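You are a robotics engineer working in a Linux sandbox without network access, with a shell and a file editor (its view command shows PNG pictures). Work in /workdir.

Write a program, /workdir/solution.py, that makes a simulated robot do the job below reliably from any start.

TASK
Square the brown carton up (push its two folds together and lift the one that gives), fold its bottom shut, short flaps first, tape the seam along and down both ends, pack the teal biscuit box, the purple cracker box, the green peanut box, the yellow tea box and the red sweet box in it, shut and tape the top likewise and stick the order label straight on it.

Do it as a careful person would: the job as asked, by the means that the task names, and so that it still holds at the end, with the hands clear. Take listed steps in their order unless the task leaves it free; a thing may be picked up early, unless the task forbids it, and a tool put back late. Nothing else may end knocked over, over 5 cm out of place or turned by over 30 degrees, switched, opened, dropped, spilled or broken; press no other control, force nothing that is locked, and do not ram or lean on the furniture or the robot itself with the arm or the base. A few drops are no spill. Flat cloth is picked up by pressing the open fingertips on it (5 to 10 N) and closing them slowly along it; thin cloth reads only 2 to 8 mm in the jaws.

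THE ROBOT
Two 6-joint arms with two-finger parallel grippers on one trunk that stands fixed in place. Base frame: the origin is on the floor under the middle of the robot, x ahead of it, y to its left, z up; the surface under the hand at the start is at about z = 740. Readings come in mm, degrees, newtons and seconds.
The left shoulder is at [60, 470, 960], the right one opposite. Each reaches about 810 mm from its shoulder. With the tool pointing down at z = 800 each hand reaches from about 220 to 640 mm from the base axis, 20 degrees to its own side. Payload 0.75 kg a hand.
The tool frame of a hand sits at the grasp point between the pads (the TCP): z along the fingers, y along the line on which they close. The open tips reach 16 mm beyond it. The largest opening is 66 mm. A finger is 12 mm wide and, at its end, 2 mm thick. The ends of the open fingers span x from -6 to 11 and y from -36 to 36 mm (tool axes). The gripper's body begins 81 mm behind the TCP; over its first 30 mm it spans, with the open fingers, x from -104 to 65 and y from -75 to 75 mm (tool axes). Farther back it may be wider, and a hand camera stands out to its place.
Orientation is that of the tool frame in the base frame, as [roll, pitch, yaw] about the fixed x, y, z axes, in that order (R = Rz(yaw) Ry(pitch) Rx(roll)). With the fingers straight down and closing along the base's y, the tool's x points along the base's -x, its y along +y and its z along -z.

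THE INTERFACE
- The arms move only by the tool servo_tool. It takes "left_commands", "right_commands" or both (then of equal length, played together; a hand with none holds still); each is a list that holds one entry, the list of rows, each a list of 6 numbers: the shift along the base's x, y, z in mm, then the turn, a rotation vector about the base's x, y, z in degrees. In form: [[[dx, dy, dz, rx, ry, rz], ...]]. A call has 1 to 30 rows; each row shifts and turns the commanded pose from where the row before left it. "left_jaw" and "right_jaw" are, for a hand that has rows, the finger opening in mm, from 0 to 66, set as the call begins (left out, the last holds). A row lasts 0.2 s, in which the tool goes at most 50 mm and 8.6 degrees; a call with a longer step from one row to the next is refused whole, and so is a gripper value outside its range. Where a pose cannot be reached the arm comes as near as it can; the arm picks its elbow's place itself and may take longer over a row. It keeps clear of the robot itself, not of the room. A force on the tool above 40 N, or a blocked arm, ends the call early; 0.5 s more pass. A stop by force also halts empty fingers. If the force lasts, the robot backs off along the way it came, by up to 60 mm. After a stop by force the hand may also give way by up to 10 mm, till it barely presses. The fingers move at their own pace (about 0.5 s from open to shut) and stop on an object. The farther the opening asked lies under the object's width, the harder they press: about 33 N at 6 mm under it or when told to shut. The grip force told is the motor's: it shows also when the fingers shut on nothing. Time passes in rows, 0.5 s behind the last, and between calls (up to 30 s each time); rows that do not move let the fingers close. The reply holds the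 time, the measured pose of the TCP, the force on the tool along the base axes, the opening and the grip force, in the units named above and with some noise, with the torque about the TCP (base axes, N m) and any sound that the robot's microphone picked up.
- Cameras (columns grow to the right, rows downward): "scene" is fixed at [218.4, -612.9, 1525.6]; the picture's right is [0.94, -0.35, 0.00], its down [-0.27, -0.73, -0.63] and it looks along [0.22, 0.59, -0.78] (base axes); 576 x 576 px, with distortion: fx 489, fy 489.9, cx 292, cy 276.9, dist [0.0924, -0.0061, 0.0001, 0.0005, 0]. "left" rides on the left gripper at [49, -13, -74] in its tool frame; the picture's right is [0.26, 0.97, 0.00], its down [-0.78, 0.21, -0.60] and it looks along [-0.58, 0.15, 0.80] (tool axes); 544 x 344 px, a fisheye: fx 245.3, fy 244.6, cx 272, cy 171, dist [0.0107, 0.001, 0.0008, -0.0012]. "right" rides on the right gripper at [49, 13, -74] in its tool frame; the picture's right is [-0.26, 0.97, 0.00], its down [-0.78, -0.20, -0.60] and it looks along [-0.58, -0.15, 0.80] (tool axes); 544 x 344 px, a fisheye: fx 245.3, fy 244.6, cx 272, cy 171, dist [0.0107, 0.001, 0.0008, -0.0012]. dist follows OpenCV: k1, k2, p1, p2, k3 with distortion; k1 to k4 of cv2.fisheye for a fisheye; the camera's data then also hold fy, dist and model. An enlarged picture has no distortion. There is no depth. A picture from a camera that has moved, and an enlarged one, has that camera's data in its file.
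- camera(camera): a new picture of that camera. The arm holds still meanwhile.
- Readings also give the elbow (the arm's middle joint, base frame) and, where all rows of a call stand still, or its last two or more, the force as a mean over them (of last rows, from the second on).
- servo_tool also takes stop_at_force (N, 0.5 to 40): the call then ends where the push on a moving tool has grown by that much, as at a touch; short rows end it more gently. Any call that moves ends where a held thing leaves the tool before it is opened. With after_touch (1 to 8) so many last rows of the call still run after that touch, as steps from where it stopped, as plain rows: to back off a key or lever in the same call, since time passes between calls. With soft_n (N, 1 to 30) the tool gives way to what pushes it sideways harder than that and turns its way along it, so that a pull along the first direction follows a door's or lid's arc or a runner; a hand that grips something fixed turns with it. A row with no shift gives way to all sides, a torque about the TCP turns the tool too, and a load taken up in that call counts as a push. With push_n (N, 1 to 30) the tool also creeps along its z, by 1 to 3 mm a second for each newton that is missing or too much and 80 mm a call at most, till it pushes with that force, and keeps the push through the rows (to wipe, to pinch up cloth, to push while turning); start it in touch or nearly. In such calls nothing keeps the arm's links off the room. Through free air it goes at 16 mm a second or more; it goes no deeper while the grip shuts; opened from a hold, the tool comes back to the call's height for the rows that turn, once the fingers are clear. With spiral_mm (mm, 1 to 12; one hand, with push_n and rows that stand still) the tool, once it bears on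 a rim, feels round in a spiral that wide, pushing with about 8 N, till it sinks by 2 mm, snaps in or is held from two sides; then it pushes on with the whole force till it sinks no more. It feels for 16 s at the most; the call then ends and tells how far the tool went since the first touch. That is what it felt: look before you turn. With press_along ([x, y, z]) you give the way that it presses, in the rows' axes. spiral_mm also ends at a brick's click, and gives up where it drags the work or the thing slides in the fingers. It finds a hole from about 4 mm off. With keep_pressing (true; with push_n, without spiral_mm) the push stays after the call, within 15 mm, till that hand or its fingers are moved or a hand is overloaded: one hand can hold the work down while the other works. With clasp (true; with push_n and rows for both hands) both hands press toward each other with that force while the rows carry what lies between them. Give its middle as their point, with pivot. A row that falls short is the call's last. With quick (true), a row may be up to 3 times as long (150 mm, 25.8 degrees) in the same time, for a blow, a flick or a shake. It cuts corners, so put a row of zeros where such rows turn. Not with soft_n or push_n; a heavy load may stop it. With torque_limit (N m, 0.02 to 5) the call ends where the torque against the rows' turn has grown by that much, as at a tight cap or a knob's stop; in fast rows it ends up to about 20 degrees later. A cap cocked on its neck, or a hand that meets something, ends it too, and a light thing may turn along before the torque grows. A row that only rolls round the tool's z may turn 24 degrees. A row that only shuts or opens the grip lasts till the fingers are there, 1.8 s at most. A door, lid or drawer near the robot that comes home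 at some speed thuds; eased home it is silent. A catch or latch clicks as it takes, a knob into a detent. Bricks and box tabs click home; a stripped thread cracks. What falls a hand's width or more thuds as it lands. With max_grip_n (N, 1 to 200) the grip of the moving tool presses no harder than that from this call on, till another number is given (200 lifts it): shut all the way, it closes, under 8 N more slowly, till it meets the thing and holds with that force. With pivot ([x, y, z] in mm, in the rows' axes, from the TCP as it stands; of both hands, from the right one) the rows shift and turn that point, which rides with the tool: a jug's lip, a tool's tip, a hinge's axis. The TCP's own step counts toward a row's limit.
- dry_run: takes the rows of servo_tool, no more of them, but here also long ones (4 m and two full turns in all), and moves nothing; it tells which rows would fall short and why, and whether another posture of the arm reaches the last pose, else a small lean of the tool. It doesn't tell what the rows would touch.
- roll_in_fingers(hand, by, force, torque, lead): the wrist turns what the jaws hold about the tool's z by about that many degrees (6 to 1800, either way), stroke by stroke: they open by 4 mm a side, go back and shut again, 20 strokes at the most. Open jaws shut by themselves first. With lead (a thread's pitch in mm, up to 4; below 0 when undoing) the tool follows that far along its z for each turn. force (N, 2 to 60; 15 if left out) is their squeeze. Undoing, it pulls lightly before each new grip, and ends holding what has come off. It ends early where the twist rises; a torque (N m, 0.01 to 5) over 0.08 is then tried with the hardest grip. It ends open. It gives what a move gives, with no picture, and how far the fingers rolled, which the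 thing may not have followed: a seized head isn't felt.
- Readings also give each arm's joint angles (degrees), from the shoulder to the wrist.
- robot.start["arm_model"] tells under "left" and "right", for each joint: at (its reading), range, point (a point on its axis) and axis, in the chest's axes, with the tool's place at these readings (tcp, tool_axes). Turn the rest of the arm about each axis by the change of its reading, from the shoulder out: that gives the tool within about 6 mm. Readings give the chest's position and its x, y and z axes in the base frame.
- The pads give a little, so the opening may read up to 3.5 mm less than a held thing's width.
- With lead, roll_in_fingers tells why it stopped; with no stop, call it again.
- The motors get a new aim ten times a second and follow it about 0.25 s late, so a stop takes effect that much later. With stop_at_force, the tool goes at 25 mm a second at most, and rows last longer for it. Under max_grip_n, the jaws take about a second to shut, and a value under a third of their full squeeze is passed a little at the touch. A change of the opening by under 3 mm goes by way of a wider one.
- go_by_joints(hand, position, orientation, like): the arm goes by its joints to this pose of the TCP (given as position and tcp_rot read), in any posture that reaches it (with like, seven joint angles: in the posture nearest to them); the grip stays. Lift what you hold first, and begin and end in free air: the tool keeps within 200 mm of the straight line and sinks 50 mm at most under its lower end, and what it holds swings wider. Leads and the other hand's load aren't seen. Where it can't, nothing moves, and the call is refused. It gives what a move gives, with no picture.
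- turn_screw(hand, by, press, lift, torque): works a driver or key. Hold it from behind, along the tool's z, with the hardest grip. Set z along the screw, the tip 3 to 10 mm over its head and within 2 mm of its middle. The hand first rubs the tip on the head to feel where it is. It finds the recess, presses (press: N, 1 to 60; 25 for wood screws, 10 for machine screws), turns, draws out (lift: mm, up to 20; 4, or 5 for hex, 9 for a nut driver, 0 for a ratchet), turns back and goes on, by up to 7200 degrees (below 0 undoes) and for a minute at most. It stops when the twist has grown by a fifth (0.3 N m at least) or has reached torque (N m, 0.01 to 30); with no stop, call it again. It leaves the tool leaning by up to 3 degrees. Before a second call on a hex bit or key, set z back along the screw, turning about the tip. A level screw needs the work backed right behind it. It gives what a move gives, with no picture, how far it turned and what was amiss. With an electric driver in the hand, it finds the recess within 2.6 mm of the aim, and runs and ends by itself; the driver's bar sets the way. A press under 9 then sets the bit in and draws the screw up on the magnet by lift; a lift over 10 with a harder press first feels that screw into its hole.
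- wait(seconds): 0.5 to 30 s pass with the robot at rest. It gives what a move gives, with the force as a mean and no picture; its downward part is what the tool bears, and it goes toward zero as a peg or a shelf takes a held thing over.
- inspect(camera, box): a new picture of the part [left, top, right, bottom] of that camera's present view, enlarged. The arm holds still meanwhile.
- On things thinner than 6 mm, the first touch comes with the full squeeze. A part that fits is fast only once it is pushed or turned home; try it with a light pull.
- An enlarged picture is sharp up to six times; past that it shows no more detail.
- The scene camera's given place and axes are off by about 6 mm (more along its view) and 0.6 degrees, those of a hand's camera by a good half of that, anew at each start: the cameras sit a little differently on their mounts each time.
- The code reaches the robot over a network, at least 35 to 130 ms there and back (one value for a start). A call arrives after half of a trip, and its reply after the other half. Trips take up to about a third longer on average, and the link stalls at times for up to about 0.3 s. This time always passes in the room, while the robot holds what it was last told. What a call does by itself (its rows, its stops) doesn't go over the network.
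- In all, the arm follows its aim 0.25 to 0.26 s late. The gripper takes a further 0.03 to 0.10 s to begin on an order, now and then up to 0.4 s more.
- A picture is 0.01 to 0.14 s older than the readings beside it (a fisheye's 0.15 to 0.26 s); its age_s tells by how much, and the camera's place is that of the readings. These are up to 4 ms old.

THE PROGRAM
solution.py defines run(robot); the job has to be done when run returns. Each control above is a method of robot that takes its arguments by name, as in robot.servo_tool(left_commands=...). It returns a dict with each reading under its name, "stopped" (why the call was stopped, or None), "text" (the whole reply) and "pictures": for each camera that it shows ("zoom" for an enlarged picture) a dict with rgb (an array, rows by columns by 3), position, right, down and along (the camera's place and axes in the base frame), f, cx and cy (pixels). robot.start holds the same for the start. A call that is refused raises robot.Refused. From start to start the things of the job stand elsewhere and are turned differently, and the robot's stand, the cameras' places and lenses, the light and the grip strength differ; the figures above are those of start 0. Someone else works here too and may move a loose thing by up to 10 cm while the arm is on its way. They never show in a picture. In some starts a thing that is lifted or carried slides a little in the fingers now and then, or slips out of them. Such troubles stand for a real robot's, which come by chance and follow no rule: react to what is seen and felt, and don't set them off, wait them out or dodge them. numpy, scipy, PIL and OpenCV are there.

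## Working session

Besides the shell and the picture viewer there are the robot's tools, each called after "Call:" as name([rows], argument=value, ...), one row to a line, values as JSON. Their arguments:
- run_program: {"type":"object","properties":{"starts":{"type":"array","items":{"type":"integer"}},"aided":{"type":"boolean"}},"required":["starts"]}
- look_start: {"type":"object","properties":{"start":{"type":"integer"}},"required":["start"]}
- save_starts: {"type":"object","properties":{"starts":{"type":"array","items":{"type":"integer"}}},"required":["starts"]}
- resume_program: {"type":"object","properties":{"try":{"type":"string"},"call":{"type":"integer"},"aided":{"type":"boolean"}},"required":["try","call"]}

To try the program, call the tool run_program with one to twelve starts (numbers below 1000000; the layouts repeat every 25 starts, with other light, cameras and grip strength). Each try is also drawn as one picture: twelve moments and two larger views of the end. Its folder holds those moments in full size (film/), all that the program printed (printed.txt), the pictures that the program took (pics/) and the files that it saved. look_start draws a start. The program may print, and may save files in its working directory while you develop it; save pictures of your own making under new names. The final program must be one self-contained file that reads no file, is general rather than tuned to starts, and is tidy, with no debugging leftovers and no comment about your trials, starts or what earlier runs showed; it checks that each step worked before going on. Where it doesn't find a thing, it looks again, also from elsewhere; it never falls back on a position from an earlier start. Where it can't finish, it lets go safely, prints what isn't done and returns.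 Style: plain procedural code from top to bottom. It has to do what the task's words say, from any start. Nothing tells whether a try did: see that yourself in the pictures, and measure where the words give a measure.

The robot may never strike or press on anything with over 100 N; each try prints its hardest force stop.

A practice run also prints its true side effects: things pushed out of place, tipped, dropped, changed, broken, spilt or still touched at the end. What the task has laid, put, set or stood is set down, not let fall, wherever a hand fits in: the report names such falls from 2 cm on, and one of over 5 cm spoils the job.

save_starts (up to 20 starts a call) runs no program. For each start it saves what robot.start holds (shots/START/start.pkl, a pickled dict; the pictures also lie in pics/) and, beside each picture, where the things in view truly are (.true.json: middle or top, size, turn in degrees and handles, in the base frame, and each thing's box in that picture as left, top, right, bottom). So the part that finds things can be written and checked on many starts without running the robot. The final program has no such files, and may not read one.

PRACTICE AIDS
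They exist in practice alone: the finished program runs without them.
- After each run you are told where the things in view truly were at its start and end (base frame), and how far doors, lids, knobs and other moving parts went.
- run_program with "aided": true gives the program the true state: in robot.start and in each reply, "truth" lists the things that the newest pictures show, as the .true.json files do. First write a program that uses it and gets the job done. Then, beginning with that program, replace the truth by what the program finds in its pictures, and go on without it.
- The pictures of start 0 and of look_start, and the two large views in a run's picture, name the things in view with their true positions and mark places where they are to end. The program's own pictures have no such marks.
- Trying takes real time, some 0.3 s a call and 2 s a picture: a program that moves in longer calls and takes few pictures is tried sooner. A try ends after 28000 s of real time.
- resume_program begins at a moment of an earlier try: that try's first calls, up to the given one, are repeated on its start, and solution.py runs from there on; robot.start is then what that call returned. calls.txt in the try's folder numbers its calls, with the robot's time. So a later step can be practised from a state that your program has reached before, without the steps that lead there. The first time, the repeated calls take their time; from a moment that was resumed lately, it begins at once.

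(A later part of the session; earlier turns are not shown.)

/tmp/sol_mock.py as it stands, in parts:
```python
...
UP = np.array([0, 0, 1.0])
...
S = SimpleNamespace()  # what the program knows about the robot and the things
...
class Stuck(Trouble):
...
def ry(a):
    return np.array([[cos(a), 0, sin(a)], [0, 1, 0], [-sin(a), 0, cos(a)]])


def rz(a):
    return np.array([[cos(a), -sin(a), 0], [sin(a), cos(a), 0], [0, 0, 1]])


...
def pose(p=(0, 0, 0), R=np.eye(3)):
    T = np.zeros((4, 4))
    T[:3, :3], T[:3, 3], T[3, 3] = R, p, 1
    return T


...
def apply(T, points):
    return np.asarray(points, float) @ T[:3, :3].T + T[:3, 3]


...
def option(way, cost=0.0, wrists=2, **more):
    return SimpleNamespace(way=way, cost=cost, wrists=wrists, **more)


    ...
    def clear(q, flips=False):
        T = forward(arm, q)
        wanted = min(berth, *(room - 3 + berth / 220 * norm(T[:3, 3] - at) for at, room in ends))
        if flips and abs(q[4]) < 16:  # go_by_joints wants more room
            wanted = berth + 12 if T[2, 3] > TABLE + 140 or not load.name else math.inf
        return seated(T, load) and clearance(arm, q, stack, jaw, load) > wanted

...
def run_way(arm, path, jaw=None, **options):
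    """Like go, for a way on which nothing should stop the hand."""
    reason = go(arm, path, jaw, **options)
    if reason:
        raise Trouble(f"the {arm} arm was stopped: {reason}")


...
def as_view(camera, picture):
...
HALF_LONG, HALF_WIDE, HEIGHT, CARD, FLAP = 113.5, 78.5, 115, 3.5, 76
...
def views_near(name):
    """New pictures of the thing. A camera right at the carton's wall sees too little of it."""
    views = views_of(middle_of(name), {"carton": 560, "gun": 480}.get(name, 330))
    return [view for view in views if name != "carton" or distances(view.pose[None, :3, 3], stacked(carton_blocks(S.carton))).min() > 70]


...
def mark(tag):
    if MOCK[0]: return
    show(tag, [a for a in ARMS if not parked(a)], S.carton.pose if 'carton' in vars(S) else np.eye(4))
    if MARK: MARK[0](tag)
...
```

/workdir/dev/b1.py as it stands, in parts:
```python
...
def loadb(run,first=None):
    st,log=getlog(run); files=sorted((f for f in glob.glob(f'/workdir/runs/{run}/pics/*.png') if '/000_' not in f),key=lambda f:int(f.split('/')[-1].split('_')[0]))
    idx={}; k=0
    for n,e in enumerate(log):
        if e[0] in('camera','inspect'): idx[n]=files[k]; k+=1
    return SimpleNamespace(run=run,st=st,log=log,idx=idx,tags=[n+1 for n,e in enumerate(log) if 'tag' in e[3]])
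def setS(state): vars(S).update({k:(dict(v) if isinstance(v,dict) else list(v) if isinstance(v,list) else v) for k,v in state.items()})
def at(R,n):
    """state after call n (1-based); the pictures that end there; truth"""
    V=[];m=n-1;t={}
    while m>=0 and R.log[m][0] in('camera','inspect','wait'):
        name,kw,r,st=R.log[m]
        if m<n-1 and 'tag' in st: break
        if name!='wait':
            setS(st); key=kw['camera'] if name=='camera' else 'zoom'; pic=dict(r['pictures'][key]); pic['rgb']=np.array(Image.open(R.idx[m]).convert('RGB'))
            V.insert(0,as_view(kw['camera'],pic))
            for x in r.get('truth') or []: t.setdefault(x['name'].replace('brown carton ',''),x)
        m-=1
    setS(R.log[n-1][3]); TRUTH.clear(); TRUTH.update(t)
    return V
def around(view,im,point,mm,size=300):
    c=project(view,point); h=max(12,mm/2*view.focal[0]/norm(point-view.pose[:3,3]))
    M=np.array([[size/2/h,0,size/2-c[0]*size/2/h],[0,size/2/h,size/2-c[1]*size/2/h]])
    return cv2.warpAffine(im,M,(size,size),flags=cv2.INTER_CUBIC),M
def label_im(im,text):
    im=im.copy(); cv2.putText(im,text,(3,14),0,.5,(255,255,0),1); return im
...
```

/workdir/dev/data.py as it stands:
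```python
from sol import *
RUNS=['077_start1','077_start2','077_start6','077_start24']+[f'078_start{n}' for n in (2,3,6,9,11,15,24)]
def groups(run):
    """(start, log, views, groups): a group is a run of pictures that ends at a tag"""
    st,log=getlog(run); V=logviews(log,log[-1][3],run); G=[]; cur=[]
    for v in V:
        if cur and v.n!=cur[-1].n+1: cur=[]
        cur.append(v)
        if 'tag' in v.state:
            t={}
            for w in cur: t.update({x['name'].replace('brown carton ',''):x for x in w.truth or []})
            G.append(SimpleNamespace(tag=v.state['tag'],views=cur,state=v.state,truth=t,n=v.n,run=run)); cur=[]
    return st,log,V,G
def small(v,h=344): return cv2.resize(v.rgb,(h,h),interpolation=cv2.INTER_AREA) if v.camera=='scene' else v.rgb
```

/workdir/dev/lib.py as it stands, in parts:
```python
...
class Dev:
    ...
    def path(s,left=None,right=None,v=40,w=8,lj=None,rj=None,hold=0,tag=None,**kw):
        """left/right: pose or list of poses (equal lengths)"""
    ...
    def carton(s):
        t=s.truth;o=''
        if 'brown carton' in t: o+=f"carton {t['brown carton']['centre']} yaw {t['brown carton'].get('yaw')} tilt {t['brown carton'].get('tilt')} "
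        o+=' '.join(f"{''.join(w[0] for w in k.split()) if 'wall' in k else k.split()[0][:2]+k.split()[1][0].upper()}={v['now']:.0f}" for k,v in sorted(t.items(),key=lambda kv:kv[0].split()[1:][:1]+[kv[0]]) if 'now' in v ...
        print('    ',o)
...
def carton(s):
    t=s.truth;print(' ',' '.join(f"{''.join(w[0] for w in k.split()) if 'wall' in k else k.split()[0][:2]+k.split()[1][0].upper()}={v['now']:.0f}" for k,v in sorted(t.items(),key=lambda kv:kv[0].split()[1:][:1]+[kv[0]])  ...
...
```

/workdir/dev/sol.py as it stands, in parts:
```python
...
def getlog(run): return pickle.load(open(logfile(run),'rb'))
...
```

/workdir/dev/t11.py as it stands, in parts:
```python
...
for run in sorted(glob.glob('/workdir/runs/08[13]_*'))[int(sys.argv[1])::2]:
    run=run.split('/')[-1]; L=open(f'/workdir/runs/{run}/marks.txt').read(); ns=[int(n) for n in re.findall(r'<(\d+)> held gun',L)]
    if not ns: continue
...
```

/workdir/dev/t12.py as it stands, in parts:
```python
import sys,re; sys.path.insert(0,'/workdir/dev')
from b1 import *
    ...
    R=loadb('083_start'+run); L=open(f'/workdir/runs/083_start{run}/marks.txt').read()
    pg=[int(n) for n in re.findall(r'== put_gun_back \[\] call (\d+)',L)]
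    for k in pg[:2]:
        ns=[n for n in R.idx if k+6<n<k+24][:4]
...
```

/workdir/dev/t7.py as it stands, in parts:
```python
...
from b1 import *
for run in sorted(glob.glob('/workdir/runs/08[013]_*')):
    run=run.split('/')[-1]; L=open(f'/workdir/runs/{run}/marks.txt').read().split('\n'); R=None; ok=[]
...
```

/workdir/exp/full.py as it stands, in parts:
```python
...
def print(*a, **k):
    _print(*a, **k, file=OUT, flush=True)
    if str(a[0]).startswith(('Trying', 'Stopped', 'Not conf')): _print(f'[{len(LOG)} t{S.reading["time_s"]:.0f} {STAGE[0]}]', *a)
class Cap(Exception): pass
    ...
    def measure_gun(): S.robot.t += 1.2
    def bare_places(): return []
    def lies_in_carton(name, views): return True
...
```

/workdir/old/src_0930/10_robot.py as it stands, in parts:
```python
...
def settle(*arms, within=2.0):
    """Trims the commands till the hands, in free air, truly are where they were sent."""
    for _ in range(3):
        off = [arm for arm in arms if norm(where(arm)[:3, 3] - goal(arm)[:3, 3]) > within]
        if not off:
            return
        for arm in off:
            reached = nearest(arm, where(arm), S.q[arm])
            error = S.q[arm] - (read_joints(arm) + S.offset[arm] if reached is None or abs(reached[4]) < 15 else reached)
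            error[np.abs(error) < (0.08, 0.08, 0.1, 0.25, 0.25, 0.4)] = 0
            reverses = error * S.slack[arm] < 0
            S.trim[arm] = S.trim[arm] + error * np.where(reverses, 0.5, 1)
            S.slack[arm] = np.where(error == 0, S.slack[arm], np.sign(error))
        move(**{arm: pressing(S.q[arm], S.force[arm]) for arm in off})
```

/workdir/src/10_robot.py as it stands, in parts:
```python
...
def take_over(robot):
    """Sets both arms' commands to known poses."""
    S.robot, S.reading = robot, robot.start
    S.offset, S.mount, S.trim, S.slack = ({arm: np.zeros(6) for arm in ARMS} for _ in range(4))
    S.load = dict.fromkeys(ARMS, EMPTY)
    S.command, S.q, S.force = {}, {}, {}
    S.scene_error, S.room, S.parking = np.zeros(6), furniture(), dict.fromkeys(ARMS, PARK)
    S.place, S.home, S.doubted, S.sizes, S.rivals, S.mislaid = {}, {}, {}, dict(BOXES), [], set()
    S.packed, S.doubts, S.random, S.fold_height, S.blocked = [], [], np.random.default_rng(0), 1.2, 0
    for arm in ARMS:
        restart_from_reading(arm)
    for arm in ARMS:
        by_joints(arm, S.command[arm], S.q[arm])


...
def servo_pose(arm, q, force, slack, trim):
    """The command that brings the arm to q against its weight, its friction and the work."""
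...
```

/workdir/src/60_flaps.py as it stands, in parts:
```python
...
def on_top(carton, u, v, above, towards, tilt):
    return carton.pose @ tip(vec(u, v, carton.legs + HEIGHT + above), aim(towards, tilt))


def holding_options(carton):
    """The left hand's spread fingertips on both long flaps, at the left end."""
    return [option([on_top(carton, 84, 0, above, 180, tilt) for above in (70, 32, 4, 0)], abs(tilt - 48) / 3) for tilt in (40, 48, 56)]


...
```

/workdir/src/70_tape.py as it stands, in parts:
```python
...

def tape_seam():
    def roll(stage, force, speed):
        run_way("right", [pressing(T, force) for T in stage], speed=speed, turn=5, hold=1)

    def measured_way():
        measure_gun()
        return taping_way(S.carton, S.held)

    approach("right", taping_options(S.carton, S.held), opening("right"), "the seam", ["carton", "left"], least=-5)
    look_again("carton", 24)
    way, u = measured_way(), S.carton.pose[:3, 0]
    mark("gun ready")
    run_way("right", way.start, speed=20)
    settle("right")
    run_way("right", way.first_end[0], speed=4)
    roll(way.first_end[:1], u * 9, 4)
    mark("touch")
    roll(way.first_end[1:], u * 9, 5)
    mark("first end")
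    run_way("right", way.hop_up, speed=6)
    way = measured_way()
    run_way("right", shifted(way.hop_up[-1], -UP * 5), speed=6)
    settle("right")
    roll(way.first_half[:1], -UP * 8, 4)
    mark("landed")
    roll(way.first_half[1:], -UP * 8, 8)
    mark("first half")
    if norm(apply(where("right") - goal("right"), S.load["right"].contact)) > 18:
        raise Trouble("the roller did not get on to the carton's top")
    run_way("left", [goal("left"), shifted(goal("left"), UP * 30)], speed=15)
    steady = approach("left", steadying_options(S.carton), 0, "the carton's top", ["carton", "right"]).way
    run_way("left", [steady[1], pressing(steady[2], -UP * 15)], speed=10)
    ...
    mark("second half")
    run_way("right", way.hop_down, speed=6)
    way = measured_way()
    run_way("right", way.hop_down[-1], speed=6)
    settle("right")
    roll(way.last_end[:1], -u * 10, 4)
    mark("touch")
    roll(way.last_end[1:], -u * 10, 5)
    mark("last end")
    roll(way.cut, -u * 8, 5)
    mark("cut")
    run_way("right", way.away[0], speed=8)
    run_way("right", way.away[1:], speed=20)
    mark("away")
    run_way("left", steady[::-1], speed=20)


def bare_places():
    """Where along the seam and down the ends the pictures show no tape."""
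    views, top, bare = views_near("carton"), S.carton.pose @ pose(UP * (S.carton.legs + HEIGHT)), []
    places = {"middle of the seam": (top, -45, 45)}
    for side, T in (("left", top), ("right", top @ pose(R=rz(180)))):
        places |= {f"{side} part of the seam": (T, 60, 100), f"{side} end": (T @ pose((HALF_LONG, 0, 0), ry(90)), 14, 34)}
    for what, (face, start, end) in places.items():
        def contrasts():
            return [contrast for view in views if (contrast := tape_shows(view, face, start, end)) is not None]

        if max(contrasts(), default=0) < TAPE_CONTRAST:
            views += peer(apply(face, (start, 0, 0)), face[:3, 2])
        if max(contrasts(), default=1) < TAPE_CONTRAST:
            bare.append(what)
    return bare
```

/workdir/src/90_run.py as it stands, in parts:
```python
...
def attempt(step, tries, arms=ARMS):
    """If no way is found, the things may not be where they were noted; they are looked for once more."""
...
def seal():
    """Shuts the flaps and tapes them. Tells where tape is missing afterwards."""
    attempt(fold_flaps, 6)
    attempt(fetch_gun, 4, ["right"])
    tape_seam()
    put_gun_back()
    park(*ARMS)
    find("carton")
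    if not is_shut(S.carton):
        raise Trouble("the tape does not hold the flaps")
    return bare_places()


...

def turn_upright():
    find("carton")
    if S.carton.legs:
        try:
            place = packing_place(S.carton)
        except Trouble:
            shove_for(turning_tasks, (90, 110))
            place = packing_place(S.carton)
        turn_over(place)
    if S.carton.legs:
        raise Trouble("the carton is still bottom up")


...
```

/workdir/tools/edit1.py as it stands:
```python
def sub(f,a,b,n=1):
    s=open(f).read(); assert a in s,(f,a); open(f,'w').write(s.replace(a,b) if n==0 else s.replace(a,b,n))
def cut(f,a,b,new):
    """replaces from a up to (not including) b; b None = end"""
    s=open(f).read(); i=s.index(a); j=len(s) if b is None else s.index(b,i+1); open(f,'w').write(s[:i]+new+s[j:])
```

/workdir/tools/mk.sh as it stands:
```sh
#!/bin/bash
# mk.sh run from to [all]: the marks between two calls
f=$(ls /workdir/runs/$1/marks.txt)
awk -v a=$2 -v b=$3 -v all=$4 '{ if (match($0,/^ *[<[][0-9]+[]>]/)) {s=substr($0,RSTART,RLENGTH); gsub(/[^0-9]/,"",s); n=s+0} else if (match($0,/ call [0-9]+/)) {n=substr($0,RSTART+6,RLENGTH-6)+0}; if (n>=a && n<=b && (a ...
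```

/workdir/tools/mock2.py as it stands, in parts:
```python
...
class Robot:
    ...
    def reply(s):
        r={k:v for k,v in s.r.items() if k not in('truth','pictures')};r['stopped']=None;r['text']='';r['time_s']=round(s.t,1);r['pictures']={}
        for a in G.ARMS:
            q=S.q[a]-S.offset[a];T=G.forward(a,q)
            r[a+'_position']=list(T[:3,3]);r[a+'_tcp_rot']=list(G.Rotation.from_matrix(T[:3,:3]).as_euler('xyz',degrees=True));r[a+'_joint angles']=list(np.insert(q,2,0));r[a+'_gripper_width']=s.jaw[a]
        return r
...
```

View /workdir/view/m.png

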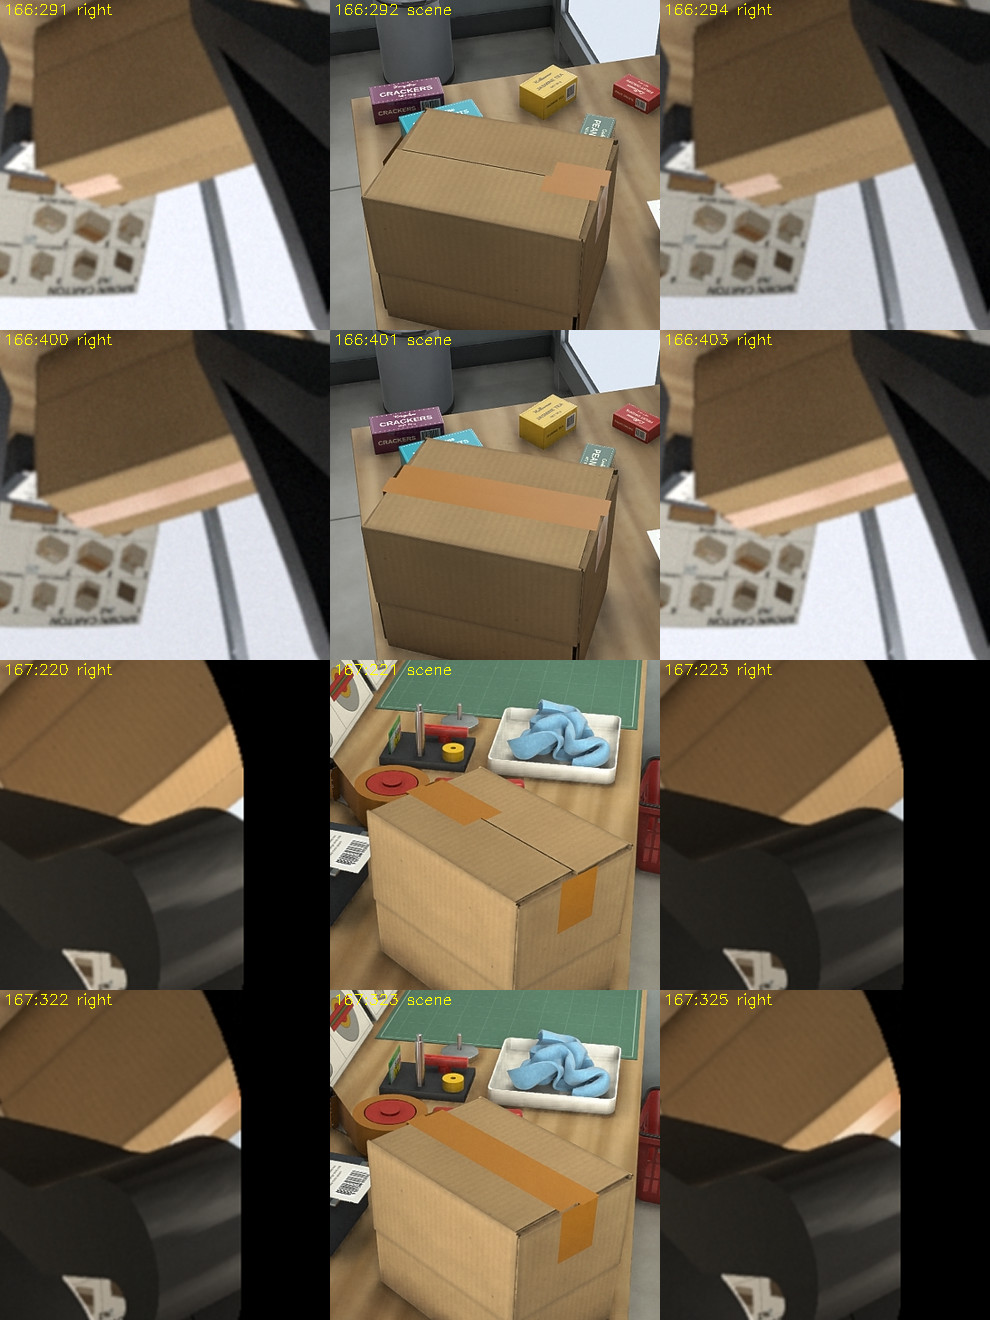

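```bash
cd /workdir && cat > dev/t13.py <<'E'
import sys,re; sys.path.insert(0,'/workdir/dev')
from b1 import *
for run in sorted(glob.glob('/workdir/runs/08[013]_*')):
    run=run.split('/')[-1]; L=open(f'/workdir/runs/{run}/marks.txt').read()
    if 'tape_seam' not in L: continue
    st,log=getlog(run)
    for blk in L.split('== tape_seam')[1:]:
        n0=int(re.search(r'call (\d+)',blk).group(1)); body=blk.split('\n== put_gun')[0]; marks=[(int(a),b) for a,b in re.findall(r'\n\[(\d+)\] ([a-z ]+) \|',body)]
        if not marks: continue
        sn=[]
        for n in range(n0,marks[-1][0]):
            t=log[n][2].get('text','')
            if 'snap' in t: sn.append(next(b for a,b in marks if a>=n+1)+f'@{n+1}')
        if any(not s.startswith(('cut','last end')) for s in sn) or not sn: print(run[-3:],n0,'legs',log[n0][3]['carton'].legs,sn, 'betas',re.findall(r'beta (\d+)',body), [re.sub(r'\s+',' ',x) for x in re.findall(r'(?:landed|first half|second half) .*\|R (\[.*?\]) e',body)])
st,log=getlog('083_start167'); print(log[194][2]['text'][:900])
E
timeout 250 python3 dev/t13.py | cut -c1-900; grep -c "== tape_seam" runs/08[013]_*/marks.txt | awk -F: '{s+=$2} END{print s}'
```

```text
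107 712 legs 0 [] betas ['54', '53'] ['[-134 -13 307]', '[-87 -14 307]', '[ 61 -16 307]']
132 715 legs 0 ['touch@753', 'away@756'] betas ['52', '54', '53'] ['[-137 -17 302]', '[-88 -14 303]', '[ 62 -15 304]']
132 820 legs 0 ['second half@854', 'cut@865'] betas ['55', '55', '57'] ['[-136 -6 310]', '[-84 -9 310]', '[ 64 -8 313]']
145 208 legs 74 ['first half@232', 'cut@246'] betas ['53', '52', '50'] ['[-133 -15 377]', '[-87 -17 377]', '[ 62 -18 378]']
147 513 legs 0 [] betas ['50', '52', '49'] ['[-136 -21 302]', '[-88 -20 302]', '[ 60 -22 302]']
161 223 legs 74 ['away@263'] betas ['52', '53', '48'] ['[-140 -37 375]', '[-89 -35 375]', '[ 60 -40 374]']
161 337 legs 74 ['touch@370', 'cut@378'] betas ['53', '55', '53'] ['[-136 -31 379]', '[-87 -28 379]', '[ 67 -31 373]']
163 584 legs 0 ['second half@611', 'cut@621'] betas ['51', '52', '48'] ['[-134 -13 305]', '[-86 -15 305]', '[ 62 -15 305]']
165 612 legs 0 ['away@655'] betas ['53', '53', '51'] ['[-109 -13 304]', '[-70 -13 304]', '[ 50 -19 305]']
166 237 legs 74 ['second half@265', 'cut@276'] betas ['53', '53', '49'] ['[-138 -16 377]', '[-87 -17 378]', '[ 63 -17 378]']
167 163 legs 74 ['second half@195', 'cut@204'] betas ['50', '51', '49'] ['[-134 -20 379]', '[-87 -20 379]', '[ 63 -20 379]']
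170 601 legs 0 ['away@645'] betas ['51', '52', '51'] ['[-112 -18 305]', '[-71 -16 305]', '[ 50 -20 306]']
172 510 legs 0 ['landed@536', 'last end@555', 'cut@556'] betas ['51', '48', '45'] ['[-109 -18 306]', '[-70 -19 306]', '[ 49 -21 306]']
time_s: 349.6
left_position: [411.4, -27.8, 948.0]
left_tcp_rot: [-177.8, 60.0, 93.3]
left_contact_force: [2.4, -0.6, 28.4]
left_moment: [-0.09, -0.19, -0.07]
left_gripper_width: 0.0
left_grasp_force: 26.1
left_joint angles: [42.9, 31.9, 0.0, 84.9, 74.2, 40.6, -96.0]
left_elbow: [213.0, 328.2, 1182.9]
right_position: [368.9, -85.8, 1128.3]
right_tcp_rot: [-178.1, 37.1, -127.9]
right_contact_force: [3.8, 1.1, 2.4]
right_moment: [0.21, 0.18, 0.01]
right_gripper_width: 21.8
right_grasp_force: 33.0
right_joint angles: [51.9, 2.8, 0.0, 81.2, -2.1, 58.9, 0.9]
right_elbow: [105.9, -412.0, 1257.0]
right joints allow a turn about the tool's z of: [170.0, -170.0]
chest position: [-0.3, -0.2, 959.8]
chest axes: [[1.0, 0.0, 0.0004], [0.0, 1.0, 0.0], [-0.0004, 0.0, 1.0]]
heard: rip, snap
51
```

```bash
cd /workdir && cat > dev/t12.py <<'E'
import sys,re; sys.path.insert(0,'/workdir/dev')
from b1 import *
ims=[]
for run,j in (('083_start163',1),('081_start145',0),('081_start132',2)):
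    R=loadb(run); L=open(f'/workdir/runs/{run}/marks.txt').read()
    pg=[int(n) for n in re.findall(r'== put_gun_back \[\] call (\d+)',L)]
    if j>=len(pg): continue
    k=pg[j]; ns=[n for n in R.idx if k+6<n<k+34]; ns=[n for n in ns if R.log[n][1]['camera']=='scene'][:1]+[n for n in ns if R.log[n][1]['camera']!='scene'][-1:]
    for n in ns:
        e=R.log[n]; setS(e[3]); key=e[1]['camera'] if e[0]=='camera' else 'zoom'; pic=dict(e[2]['pictures'][key]); pic['rgb']=np.array(Image.open(R.idx[n]).convert('RGB')); v=as_view(e[1]['camera'],pic)
        ims.append(label_im(around(v,v.rgb,apply(S.carton.pose,(0,0,115+S.carton.legs)),300,380)[0],f'{run[-3:]}:{n+1} {v.camera}'))
put(ims,2)
E
timeout 200 python3 dev/t12.py; tools/mk.sh 083_start163 600 640 all| cut -c1-160 | head -24; grep -n "def call" -A14 src/10_robot.py
```

```text
  <604> held gun 93 [array([0.6, 1.4]), array([0.5, 1. ])] [-55.4 -17.7  -7.7] beta 52
[606] landed |L [ 83   1 120] e[-1  1  5] r1 F[ 1  0 28] w62 |R [-134  -13  305] e[ 0  3 -5] r1 F[-1  1  0] w22
[607] first half |L [ 83   2 120] e[-1  1  5] r1 F[ 0  0 29] w62 |R [-86 -15 305] e[-3  1 -5] r1 F[ -3 -10   3] w22 >>heard: rip
[610] steady |L [ 60 -66 121] e[ 0 -4  6] r1 F[15  2 30] w0 |R [-85 -14 305] e[-2  1 -4] r1 F[-2 -8  1] w22
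[611] second half |L [ 60 -66 121] e[ 0 -4  6] r1 F[ 6  1 30] w0 |R [ 62 -15 305] e[-3  1 -5] r1 F[-4  8 -3] w22 >>heard: rip, snap, rip
  <616> held gun 70 [array([0.7, 0.6]), array([1. , 0.4])] [-53.4 -18.   -7. ] beta 48
[619] touch |L [ 59 -66 121] e[-1 -4  6] r1 F[ 2  0 29] w0 |R [248 -21 232] e[-14  -5   0] r2 F[19 -9 -8] w23 >>heard: rip
[620] last end |L [ 59 -66 121] e[-1 -4  6] r1 F[ 2  0 29] w0 |R [248 -21 200] e[-15  -5   3] r2 F[8 0 0] w23 >>heard: rip
[621] cut |L [ 59 -66 121] e[-1 -4  6] r1 F[ 2  0 29] w0 |R [182 -18 245] e[-12  -3   1] r2 F[10 -4 -8] w23 >>heard: snap
[623] away |L [ 59 -66 121] e[-1 -4  6] r1 F[ 1 -1 29] w0 |R [  6 -16 368] e[-2  0  1] r0 F[ 1 -5 -7] w23
== put_gun_back [] call 624 t 1039 cpu 106
  <635> carton sr ok [186, 188, 188, 153] 0.59/1.0 0.99/0.6 [ 404. -220.] h126 legs 0 [90, 90, 90, 90] moved 1,-1,0 err -2,-6,-1.5 TRUE h127 legs 0 [0, 90, 90, 
     tape scene [ 404. -220.  855.] 0.6
     tape right [ 404. -220.  855.] None
     tape scene [ 404. -220.  855.] 0.6
     tape right [ 404. -220.  855.] None
     tape scene [ 404. -220.  855.] 1.22
     tape right [ 404. -220.  855.] 0.61
     tape scene [ 404. -220.  855.] 1.22
     tape right [ 404. -220.  855.] 0.61
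     tape scene [ 338. -128.  855.] 1.14
     tape right [ 338. -128.  855.] None
     tape scene [ 338. -128.  855.] 1.14
     tape right [ 338. -128.  855.] None
5:def call(name, **arguments):
6-    try:
7-        reply = getattr(S.robot, name)(**arguments)
8-    except S.robot.Refused as refusal:
9-        raise Trouble(f"the robot refused: {refusal}") from refusal
10-    if "left_position" in reply:
11-        S.reading = reply
12-    return reply
13-
14-
15-def read_pose(arm):
16-    R = Rotation.from_euler("xyz", S.reading[arm + "_tcp_rot"], degrees=True).as_matrix()
17-    return pose(S.reading[arm + "_position"], R)
18-
19-
```

View /workdir/view/m.png

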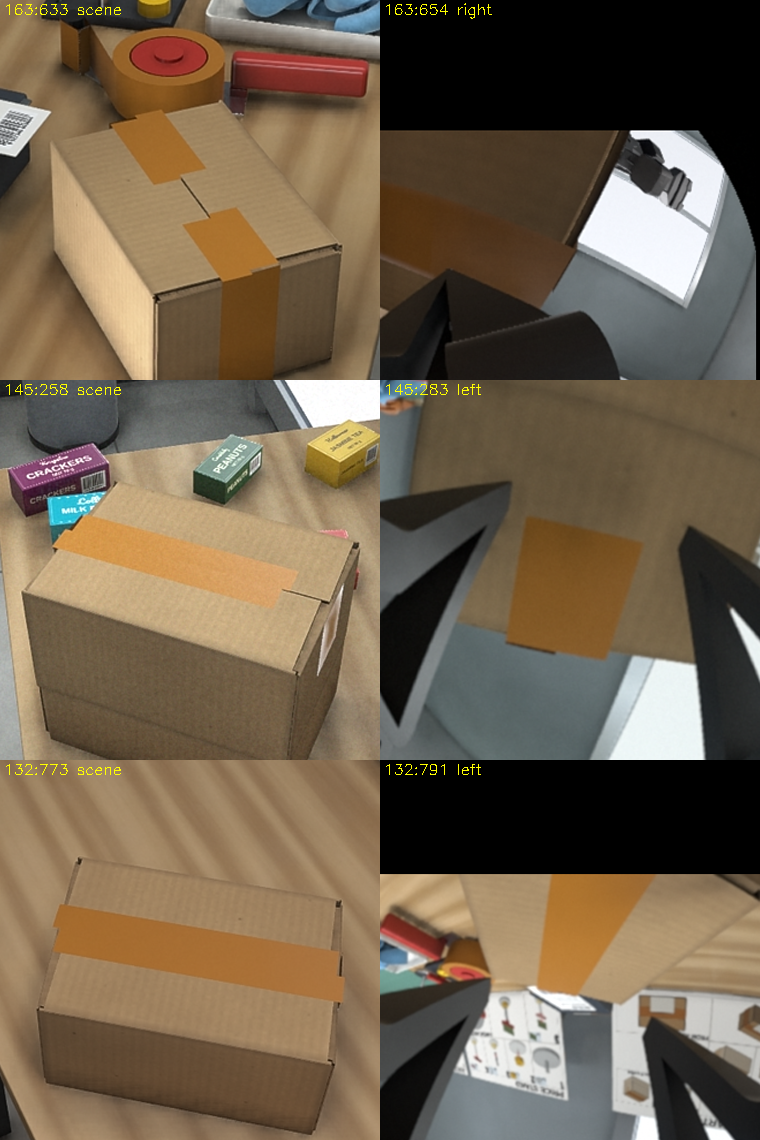

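```bash
cd /workdir && python3 - <<'E'
import re,glob,numpy as np
rows=[]
for f in sorted(glob.glob('runs/08[013]_start1*/marks.txt')):
    for blk in open(f).read().split('== tape_seam')[1:]:
        body=blk.split('\n== put_gun')[0]; n0=int(re.search(r'call (\d+)',blk).group(1))
        g=re.findall(r'\] (touch|first end|landed|first half|second half|last end) \|.*\|R \[.*?\] e\[(.*?)\] r\d+ F\[(.*?)\](.*)',body)
        if len(g)<7: continue
        e=[np.array(x[1].split(),float) for x in g]; F=[np.array(x[2].split(),float) for x in g]
        rows.append((e[2][2],f[14:17],n0,[int(e[k][2]) for k in (2,3,4)],[int(F[k][2]) for k in (2,3,4)],[int(e[k][0]) for k in (0,1,5,6)],'SNAP' if any('snap' in x[3] for x in g[:5]) else '',[x[3].count('rip') for x in g]))
for r in sorted(rows): print(*r[1:])
E
grep -n "def touch_down" -A22 src/40_square.py; grep -n "^STIFFNESS\|^FRICTION\|^SAG" src/00_base.py
```

```text
105 160 [-8, -7, -6] [-3, 5, 1] [15, 22, -13, -13]  [1, 1, 1, 1, 3, 1, 1]
132 715 [-7, -6, -5] [7, 4, -2] [17, 16, -51, -52]  [1, 1, 1, 2, 3, 0, 1]
110 504 [-6, -5, -5] [12, 5, 5] [17, 17, -14, -14]  [1, 1, 1, 1, 3, 1, 1]
110 166 [-5, -5, -4] [6, 7, 4] [19, 21, -15, -16]  [1, 1, 1, 1, 3, 1, 1]
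163 584 [-5, -5, -5] [0, 3, -3] [11, 15, -14, -15] SNAP [1, 1, 0, 1, 2, 1, 1]
171 215 [-5, -4, -2] [6, 5, 1] [17, 19, -17, -17]  [1, 1, 1, 1, 3, 1, 1]
172 173 [-5, -4, -5] [8, 6, 5] [19, 23, -17, -17]  [1, 1, 1, 1, 3, 1, 1]
105 626 [-4, -6, -5] [0, 1, -2] [14, 15, -16, -16]  [1, 1, 0, 2, 3, 1, 1]
130 166 [-4, -4, -3] [4, 4, 2] [19, 22, -9, -12]  [1, 1, 1, 1, 3, 1, 2]
132 820 [-4, -4, -2] [1, 2, -8] [21, 23, -10, -10] SNAP [1, 2, 0, 0, 0, 1, 1]
139 186 [-4, -4, -5] [8, 6, 1] [19, 21, -18, -19]  [1, 1, 1, 1, 3, 1, 1]
147 193 [-4, -4, -4] [-1, 7, 2] [18, 21, -16, -16]  [1, 1, 1, 1, 3, 1, 1]
163 185 [-4, -4, -4] [7, 5, 3] [13, 18, -16, -17]  [1, 1, 1, 1, 3, 1, 1]
107 805 [-3, -3, -2] [9, 6, 3] [18, 19, -16, -15]  [1, 1, 1, 1, 3, 1, 1]
129 179 [-3, -2, -2] [9, 6, 4] [20, 24, -22, -23]  [1, 1, 1, 1, 3, 1, 1]
138 189 [-3, -2, -3] [9, 6, 6] [16, 18, -14, -14]  [1, 1, 1, 1, 3, 1, 2]
145 208 [-3, -3, -2] [8, 7, 1] [17, 21, -16, -17] SNAP [1, 1, 0, 1, 3, 1, 1]
145 773 [-3, -3, -2] [-1, 5, -2] [18, 19, -16, -17]  [1, 1, 1, 1, 4, 1, 1]
165 164 [-3, -2, -2] [10, 7, 9] [18, 22, -17, -18]  [1, 1, 1, 1, 4, 1, 1]
165 612 [-3, -3, -2] [11, 5, 2] [12, 13, -38, -36]  [1, 1, 1, 1, 3, 1, 2]
166 738 [-3, -3, -2] [6, 3, 3] [18, 18, -17, -17]  [1, 1, 1, 2, 4, 1, 1]
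172 510 [-3, -3, -3] [3, 3, 1] [7, 14, -13, -15] SNAP [0, 0, 1, 1, 3, 1, 2]
107 202 [-2, -2, -1] [10, 9, 3] [17, 22, -14, -15]  [1, 1, 1, 1, 4, 1, 1]
129 531 [-2, -2, -2] [0, 4, 3] [19, 20, -18, -21]  [1, 1, 0, 1, 3, 1, 2]
141 170 [-2, -1, -1] [10, 2, 6] [20, 21, -20, -20]  [1, 1, 1, 1, 3, 1, 1]
142 164 [-2, -2, -2] [8, 9, 3] [19, 23, -22, -22]  [1, 1, 1, 2, 3, 1, 1]
164 210 [-2, -2, -4] [11, 7, -1] [17, 21, -23, -25]  [1, 1, 1, 1, 3, 1, 1]
166 237 [-2, -2, -1] [7, 8, 4] [18, 21, -17, -18] SNAP [1, 1, 0, 1, 0, 1, 1]
166 347 [-2, -2, -2] [-1, 7, 6] [20, 21, -18, -18]  [1, 1, 1, 1, 3, 1, 1]
168 169 [-2, -2, -1] [9, 8, 7] [18, 20, -18, -18]  [1, 1, 1, 1, 3, 1, 1]
107 917 [-1, -1, 0] [6, 8, 5] [19, 20, -16, -16]  [1, 1, 1, 1, 3, 1, 1]
137 607 [-1, -1, -3] [11, 6, 1] [15, 19, -14, -15]  [1, 1, 1, 1, 3, 1, 2]
149 201 [-1, -1, -1] [8, 6, 0] [18, 22, -15, -15]  [1, 1, 1, 1, 3, 1, 2]
155 602 [-1, 0, 1] [10, 6, 1] [22, 22, -15, -14]  [1, 1, 1, 1, 3, 1, 1]
167 163 [-1, -1, -1] [10, 9, 2] [19, 21, -14, -15] SNAP [1, 1, 1, 1, 1, 1, 1]
167 269 [-1, -1, -1] [10, 8, 4] [17, 21, -19, -19]  [1, 1, 1, 1, 3, 1, 1]
170 183 [-1, -1, -1] [9, 10, 8] [18, 22, -15, -16]  [1, 1, 0, 1, 3, 1, 1]
170 601 [-1, -1, 0] [12, 6, 6] [11, 12, -45, -40]  [1, 1, 1, 1, 3, 1, 1]
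155 167 [0, 0, 0] [10, 8, 6] [17, 20, -9, -9]  [1, 1, 1, 1, 3, 1, 1]
167 767 [0, 0, 0] [9, 7, 4] [11, 12, -7, -8]  [1, 1, 1, 2, 4, 1, 1]
104 193 [1, 1, 0] [10, 5, 8] [22, 25, -24, -24]  [1, 1, 1, 1, 3, 1, 0]
137 195 [1, 0, -2] [11, 9, -2] [16, 21, -15, -15]  [1, 1, 1, 1, 3, 1, 1]
146 173 [1, 2, 3] [7, 8, 7] [18, 21, -17, -17]  [1, 1, 1, 1, 3, 1, 1]
132 237 [2, 3, 3] [12, 9, -1] [16, 21, -15, -16]  [1, 1, 1, 1, 3, 1, 1]
161 223 [10, 10, 10] [18, 14, 7] [14, 16, -37, -39]  [0, 2, 0, 1, 2, 0, 0]
161 337 [12, 12, 6] [24, 18, 9] [13, 15, -36, -34]  [0, 1, 0, 2, 2, 1, 0]
146:def touch_down(targets):
147-    """Lowers the fingertips till something holds them up. Tells for each hand how far above its target that is."""
148-    above = dict.fromkeys(targets, 2.5)
149-    for k in range(5):
150-        before = above
151-        both(*(pressing(shifted(targets[arm], UP * (before[arm] - 2.5)), -UP * 3) if arm in targets else None for arm in ARMS), speed=6, hold=1)
152-        above = {arm: where(arm)[2, 3] - targets[arm][2, 3] for arm in targets}
153-        if k and all(before[arm] - above[arm] < 1 for arm in targets):
154-            break
155-    return above
156-
157-
158-def most_force(arm, direction):
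159-    """The force that the soft arm can bring up without its command running too far ahead."""
160-    rest, pushing = (servo_pose(arm, S.q[arm], direction * newtons, 0, 0) for newtons in (0, 10))
161-    return 10 * 47 / norm((pushing - rest)[:3, 3])
162-
163-
164-def finger_distance():
165-    return norm(apply(where("left"), FINGERTIP) - apply(where("right"), FINGER_SIDE))
166-
167-
168-def square_up():
27:STIFFNESS = np.array([62, 220, 230, 60, 100, 20.0])  # N m per radian
28:SAG = np.array([0, 0.15, 0.15, 0.68, 0.43, 0])  # degrees per N m of the arm's own weight
29:FRICTION = np.array([0.18, 0.5, 0.42, 0.25, 0.2, 0.25])  # degrees of lag
```

```bash
cd /workdir && python3 - <<'E'
exec(open('/workdir/tools/edit1.py').read())
f='src/70_tape.py'
sub(f,'''def tape_seam():
    def roll''','''def tape_seam():
    """Lays one strip of tape. Tells whether it was heard to snap on the way."""
    def roll''')
sub(f,'way, u = measured_way(), S.carton.pose[:3, 0]\n','way, u = measured_way(), S.carton.pose[:3, 0]\n    S.heard.clear()\n')
sub(f,'-UP * 8, ','-UP * 13, ',0)
sub(f,'''    mark("touch")
    roll(way.last_end[1:]''','''    mark("touch")
    torn = "snap" in S.heard
    roll(way.last_end[1:]''')
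sub(f,'''    run_way("left", steady[::-1], speed=20)
''','''    run_way("left", steady[::-1], speed=20)
    return torn
''')
cut(f,'''    places = {"middle of the seam"''','''        def contrasts''','''    places = [("along the seam", top, u - 20, u + 20) for u in range(-80, 81, 40)]
    places += [("down an end", top @ pose(R=rz(turn)) @ pose((HALF_LONG, 0, 0), ry(90)), 14, 34) for turn in (0, 180)]
    for what, face, start, end in places:
''')
sub(f,'bare.append(what)\n    return bare','return f"no tape was seen {what}"\n    return None')
sub(f,'''def bare_places():
    """Where along the seam and down the ends the pictures show no tape."""
    views, top, bare = views_near("carton"), S.carton.pose @ pose(UP * (S.carton.legs + HEIGHT)), []''','''def tape_fault():
    """Tells where the pictures show no tape, if there is such a place."""
    views, top = views_near("carton"), S.carton.pose @ pose(UP * (S.carton.legs + HEIGHT))''')
f='src/90_run.py'
sub(f,'Tells where tape is missing afterwards.','Tells what is wrong with the tape afterwards, if anything.')
sub(f,'    tape_seam()\n','    torn = tape_seam()\n')
cut(f,'    return bare_places()','def turn_upright','''    return "the tape tore" if torn else tape_fault()


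def close_and_tape():
    for _ in range(3):
        if not (fault := attempt(seal, 4)):
            return
        print(f"Taping again: {fault}.")
    S.doubts.append(fault)


''')
sub('src/10_robot.py','''    if "left_position" in reply:
        S.reading = reply
''','''    if "left_position" in reply:
        S.reading = reply
    S.heard.update(*(sounds.split(", ") for sounds in re.findall(r"heard: (.*)", reply["text"])))
''')
sub('src/10_robot.py','S.robot, S.reading = robot, robot.start','S.robot, S.reading, S.heard = robot, robot.start, set()')
sub('src/60_flaps.py','''    return [option([on_top(carton, 84, 0, above, 180, tilt) for above in (70, 32, 4, 0)], abs(tilt - 48) / 3) for tilt in (40, 48, 56)]''','''    return [option([on_top(carton, u, 0, above, 180, tilt) for above in (70, 32, 4, 0)], abs(tilt - 48) / 3 + (u - 84) * 0.8)
            for tilt in (40, 48, 56) for u in (84, 94)]''')
sub('exp/full.py','def bare_places(): return []','def tape_fault(): return None')
sub('exp/full.py',"('Trying', 'Stopped', 'Not conf')","('Trying', 'Stopped', 'Not conf', 'Taping')")
E
python3 - <<'E'
exec(open('/workdir/tools/edit1.py').read())
sub('/workdir/src/90_run.py','''    for _ in range(3):
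        if not (fault := attempt(seal, 4)):
            return
        print(f"Taping again: {fault}.")
    S.doubts.append(fault)
''','''    fault = attempt(seal, 4)
    for _ in range(2):
        if fault:
            print(f"Taping again: {fault}.")
            fault = attempt(seal, 3)
    if fault:
        S.doubts.append(fault)
''')
E
cd /workdir; sed -n '/^def tape_fault/,$p' src/70_tape.py; grep -n "text" tools/mock2.py | head -5; python3 - <<'E'
import sys; sys.path.insert(0,'/workdir/dev')
from b1 import *
st,log=getlog('083_start167')
print({e[0]:('text' in e[2]) for e in log}); print(repr(log[194][2]['text'][-60:]), [k for k in log[194][2] if 'left' not in k and 'right' not in k]); print(set(re.findall(r'heard: (.*)','\n'.join(e[2].get('text','') for e in log))))
setS(log[190][3]); q=S.q['right']; print((servo_pose('right',q,-UP*8,0,0)-servo_pose('right',q,-UP*0,0,0))[:3,3])
E
```

```text
def tape_fault():
    """Tells where the pictures show no tape, if there is such a place."""
    views, top = views_near("carton"), S.carton.pose @ pose(UP * (S.carton.legs + HEIGHT))
    places = [("along the seam", top, u - 20, u + 20) for u in range(-80, 81, 40)]
    places += [("down an end", top @ pose(R=rz(turn)) @ pose((HALF_LONG, 0, 0), ry(90)), 14, 34) for turn in (0, 180)]
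    for what, face, start, end in places:
        def contrasts():
            return [contrast for view in views if (contrast := tape_shows(view, face, start, end)) is not None]

        if max(contrasts(), default=0) < TAPE_CONTRAST:
            views += peer(apply(face, (start, 0, 0)), face[:3, 2])
        if max(contrasts(), default=1) < TAPE_CONTRAST:
            return f"no tape was seen {what}"
    return None
13:        r={k:v for k,v in s.r.items() if k not in('truth','pictures')};r['stopped']=None;r['text']='';r['time_s']=round(s.t,1);r['pictures']={}
35:    def camera(s,camera,**k): s.n+=1;return {'pictures':{camera:s.pics[camera],'zoom':s.pics[camera]},'stopped':None,'text':''}
{'go_by_joints': True, 'servo_tool': True, 'camera': True, 'inspect': True, 'wait': True}
'004], [0.0, 1.0, 0.0], [-0.0004, 0.0, 1.0]]\nheard: rip, snap' ['stopped', 'text', 'time_s', 'chest position', 'chest axes', 'heard', 'truth', 'pictures']
{'rip, rip, rip, rip', 'rip, snap', 'rip, rip, rip', 'snap', 'rip, rip', 'snap, rip, snap, rip, snap', 'rip'}
[  1.4  -0.9 -16.1]
```

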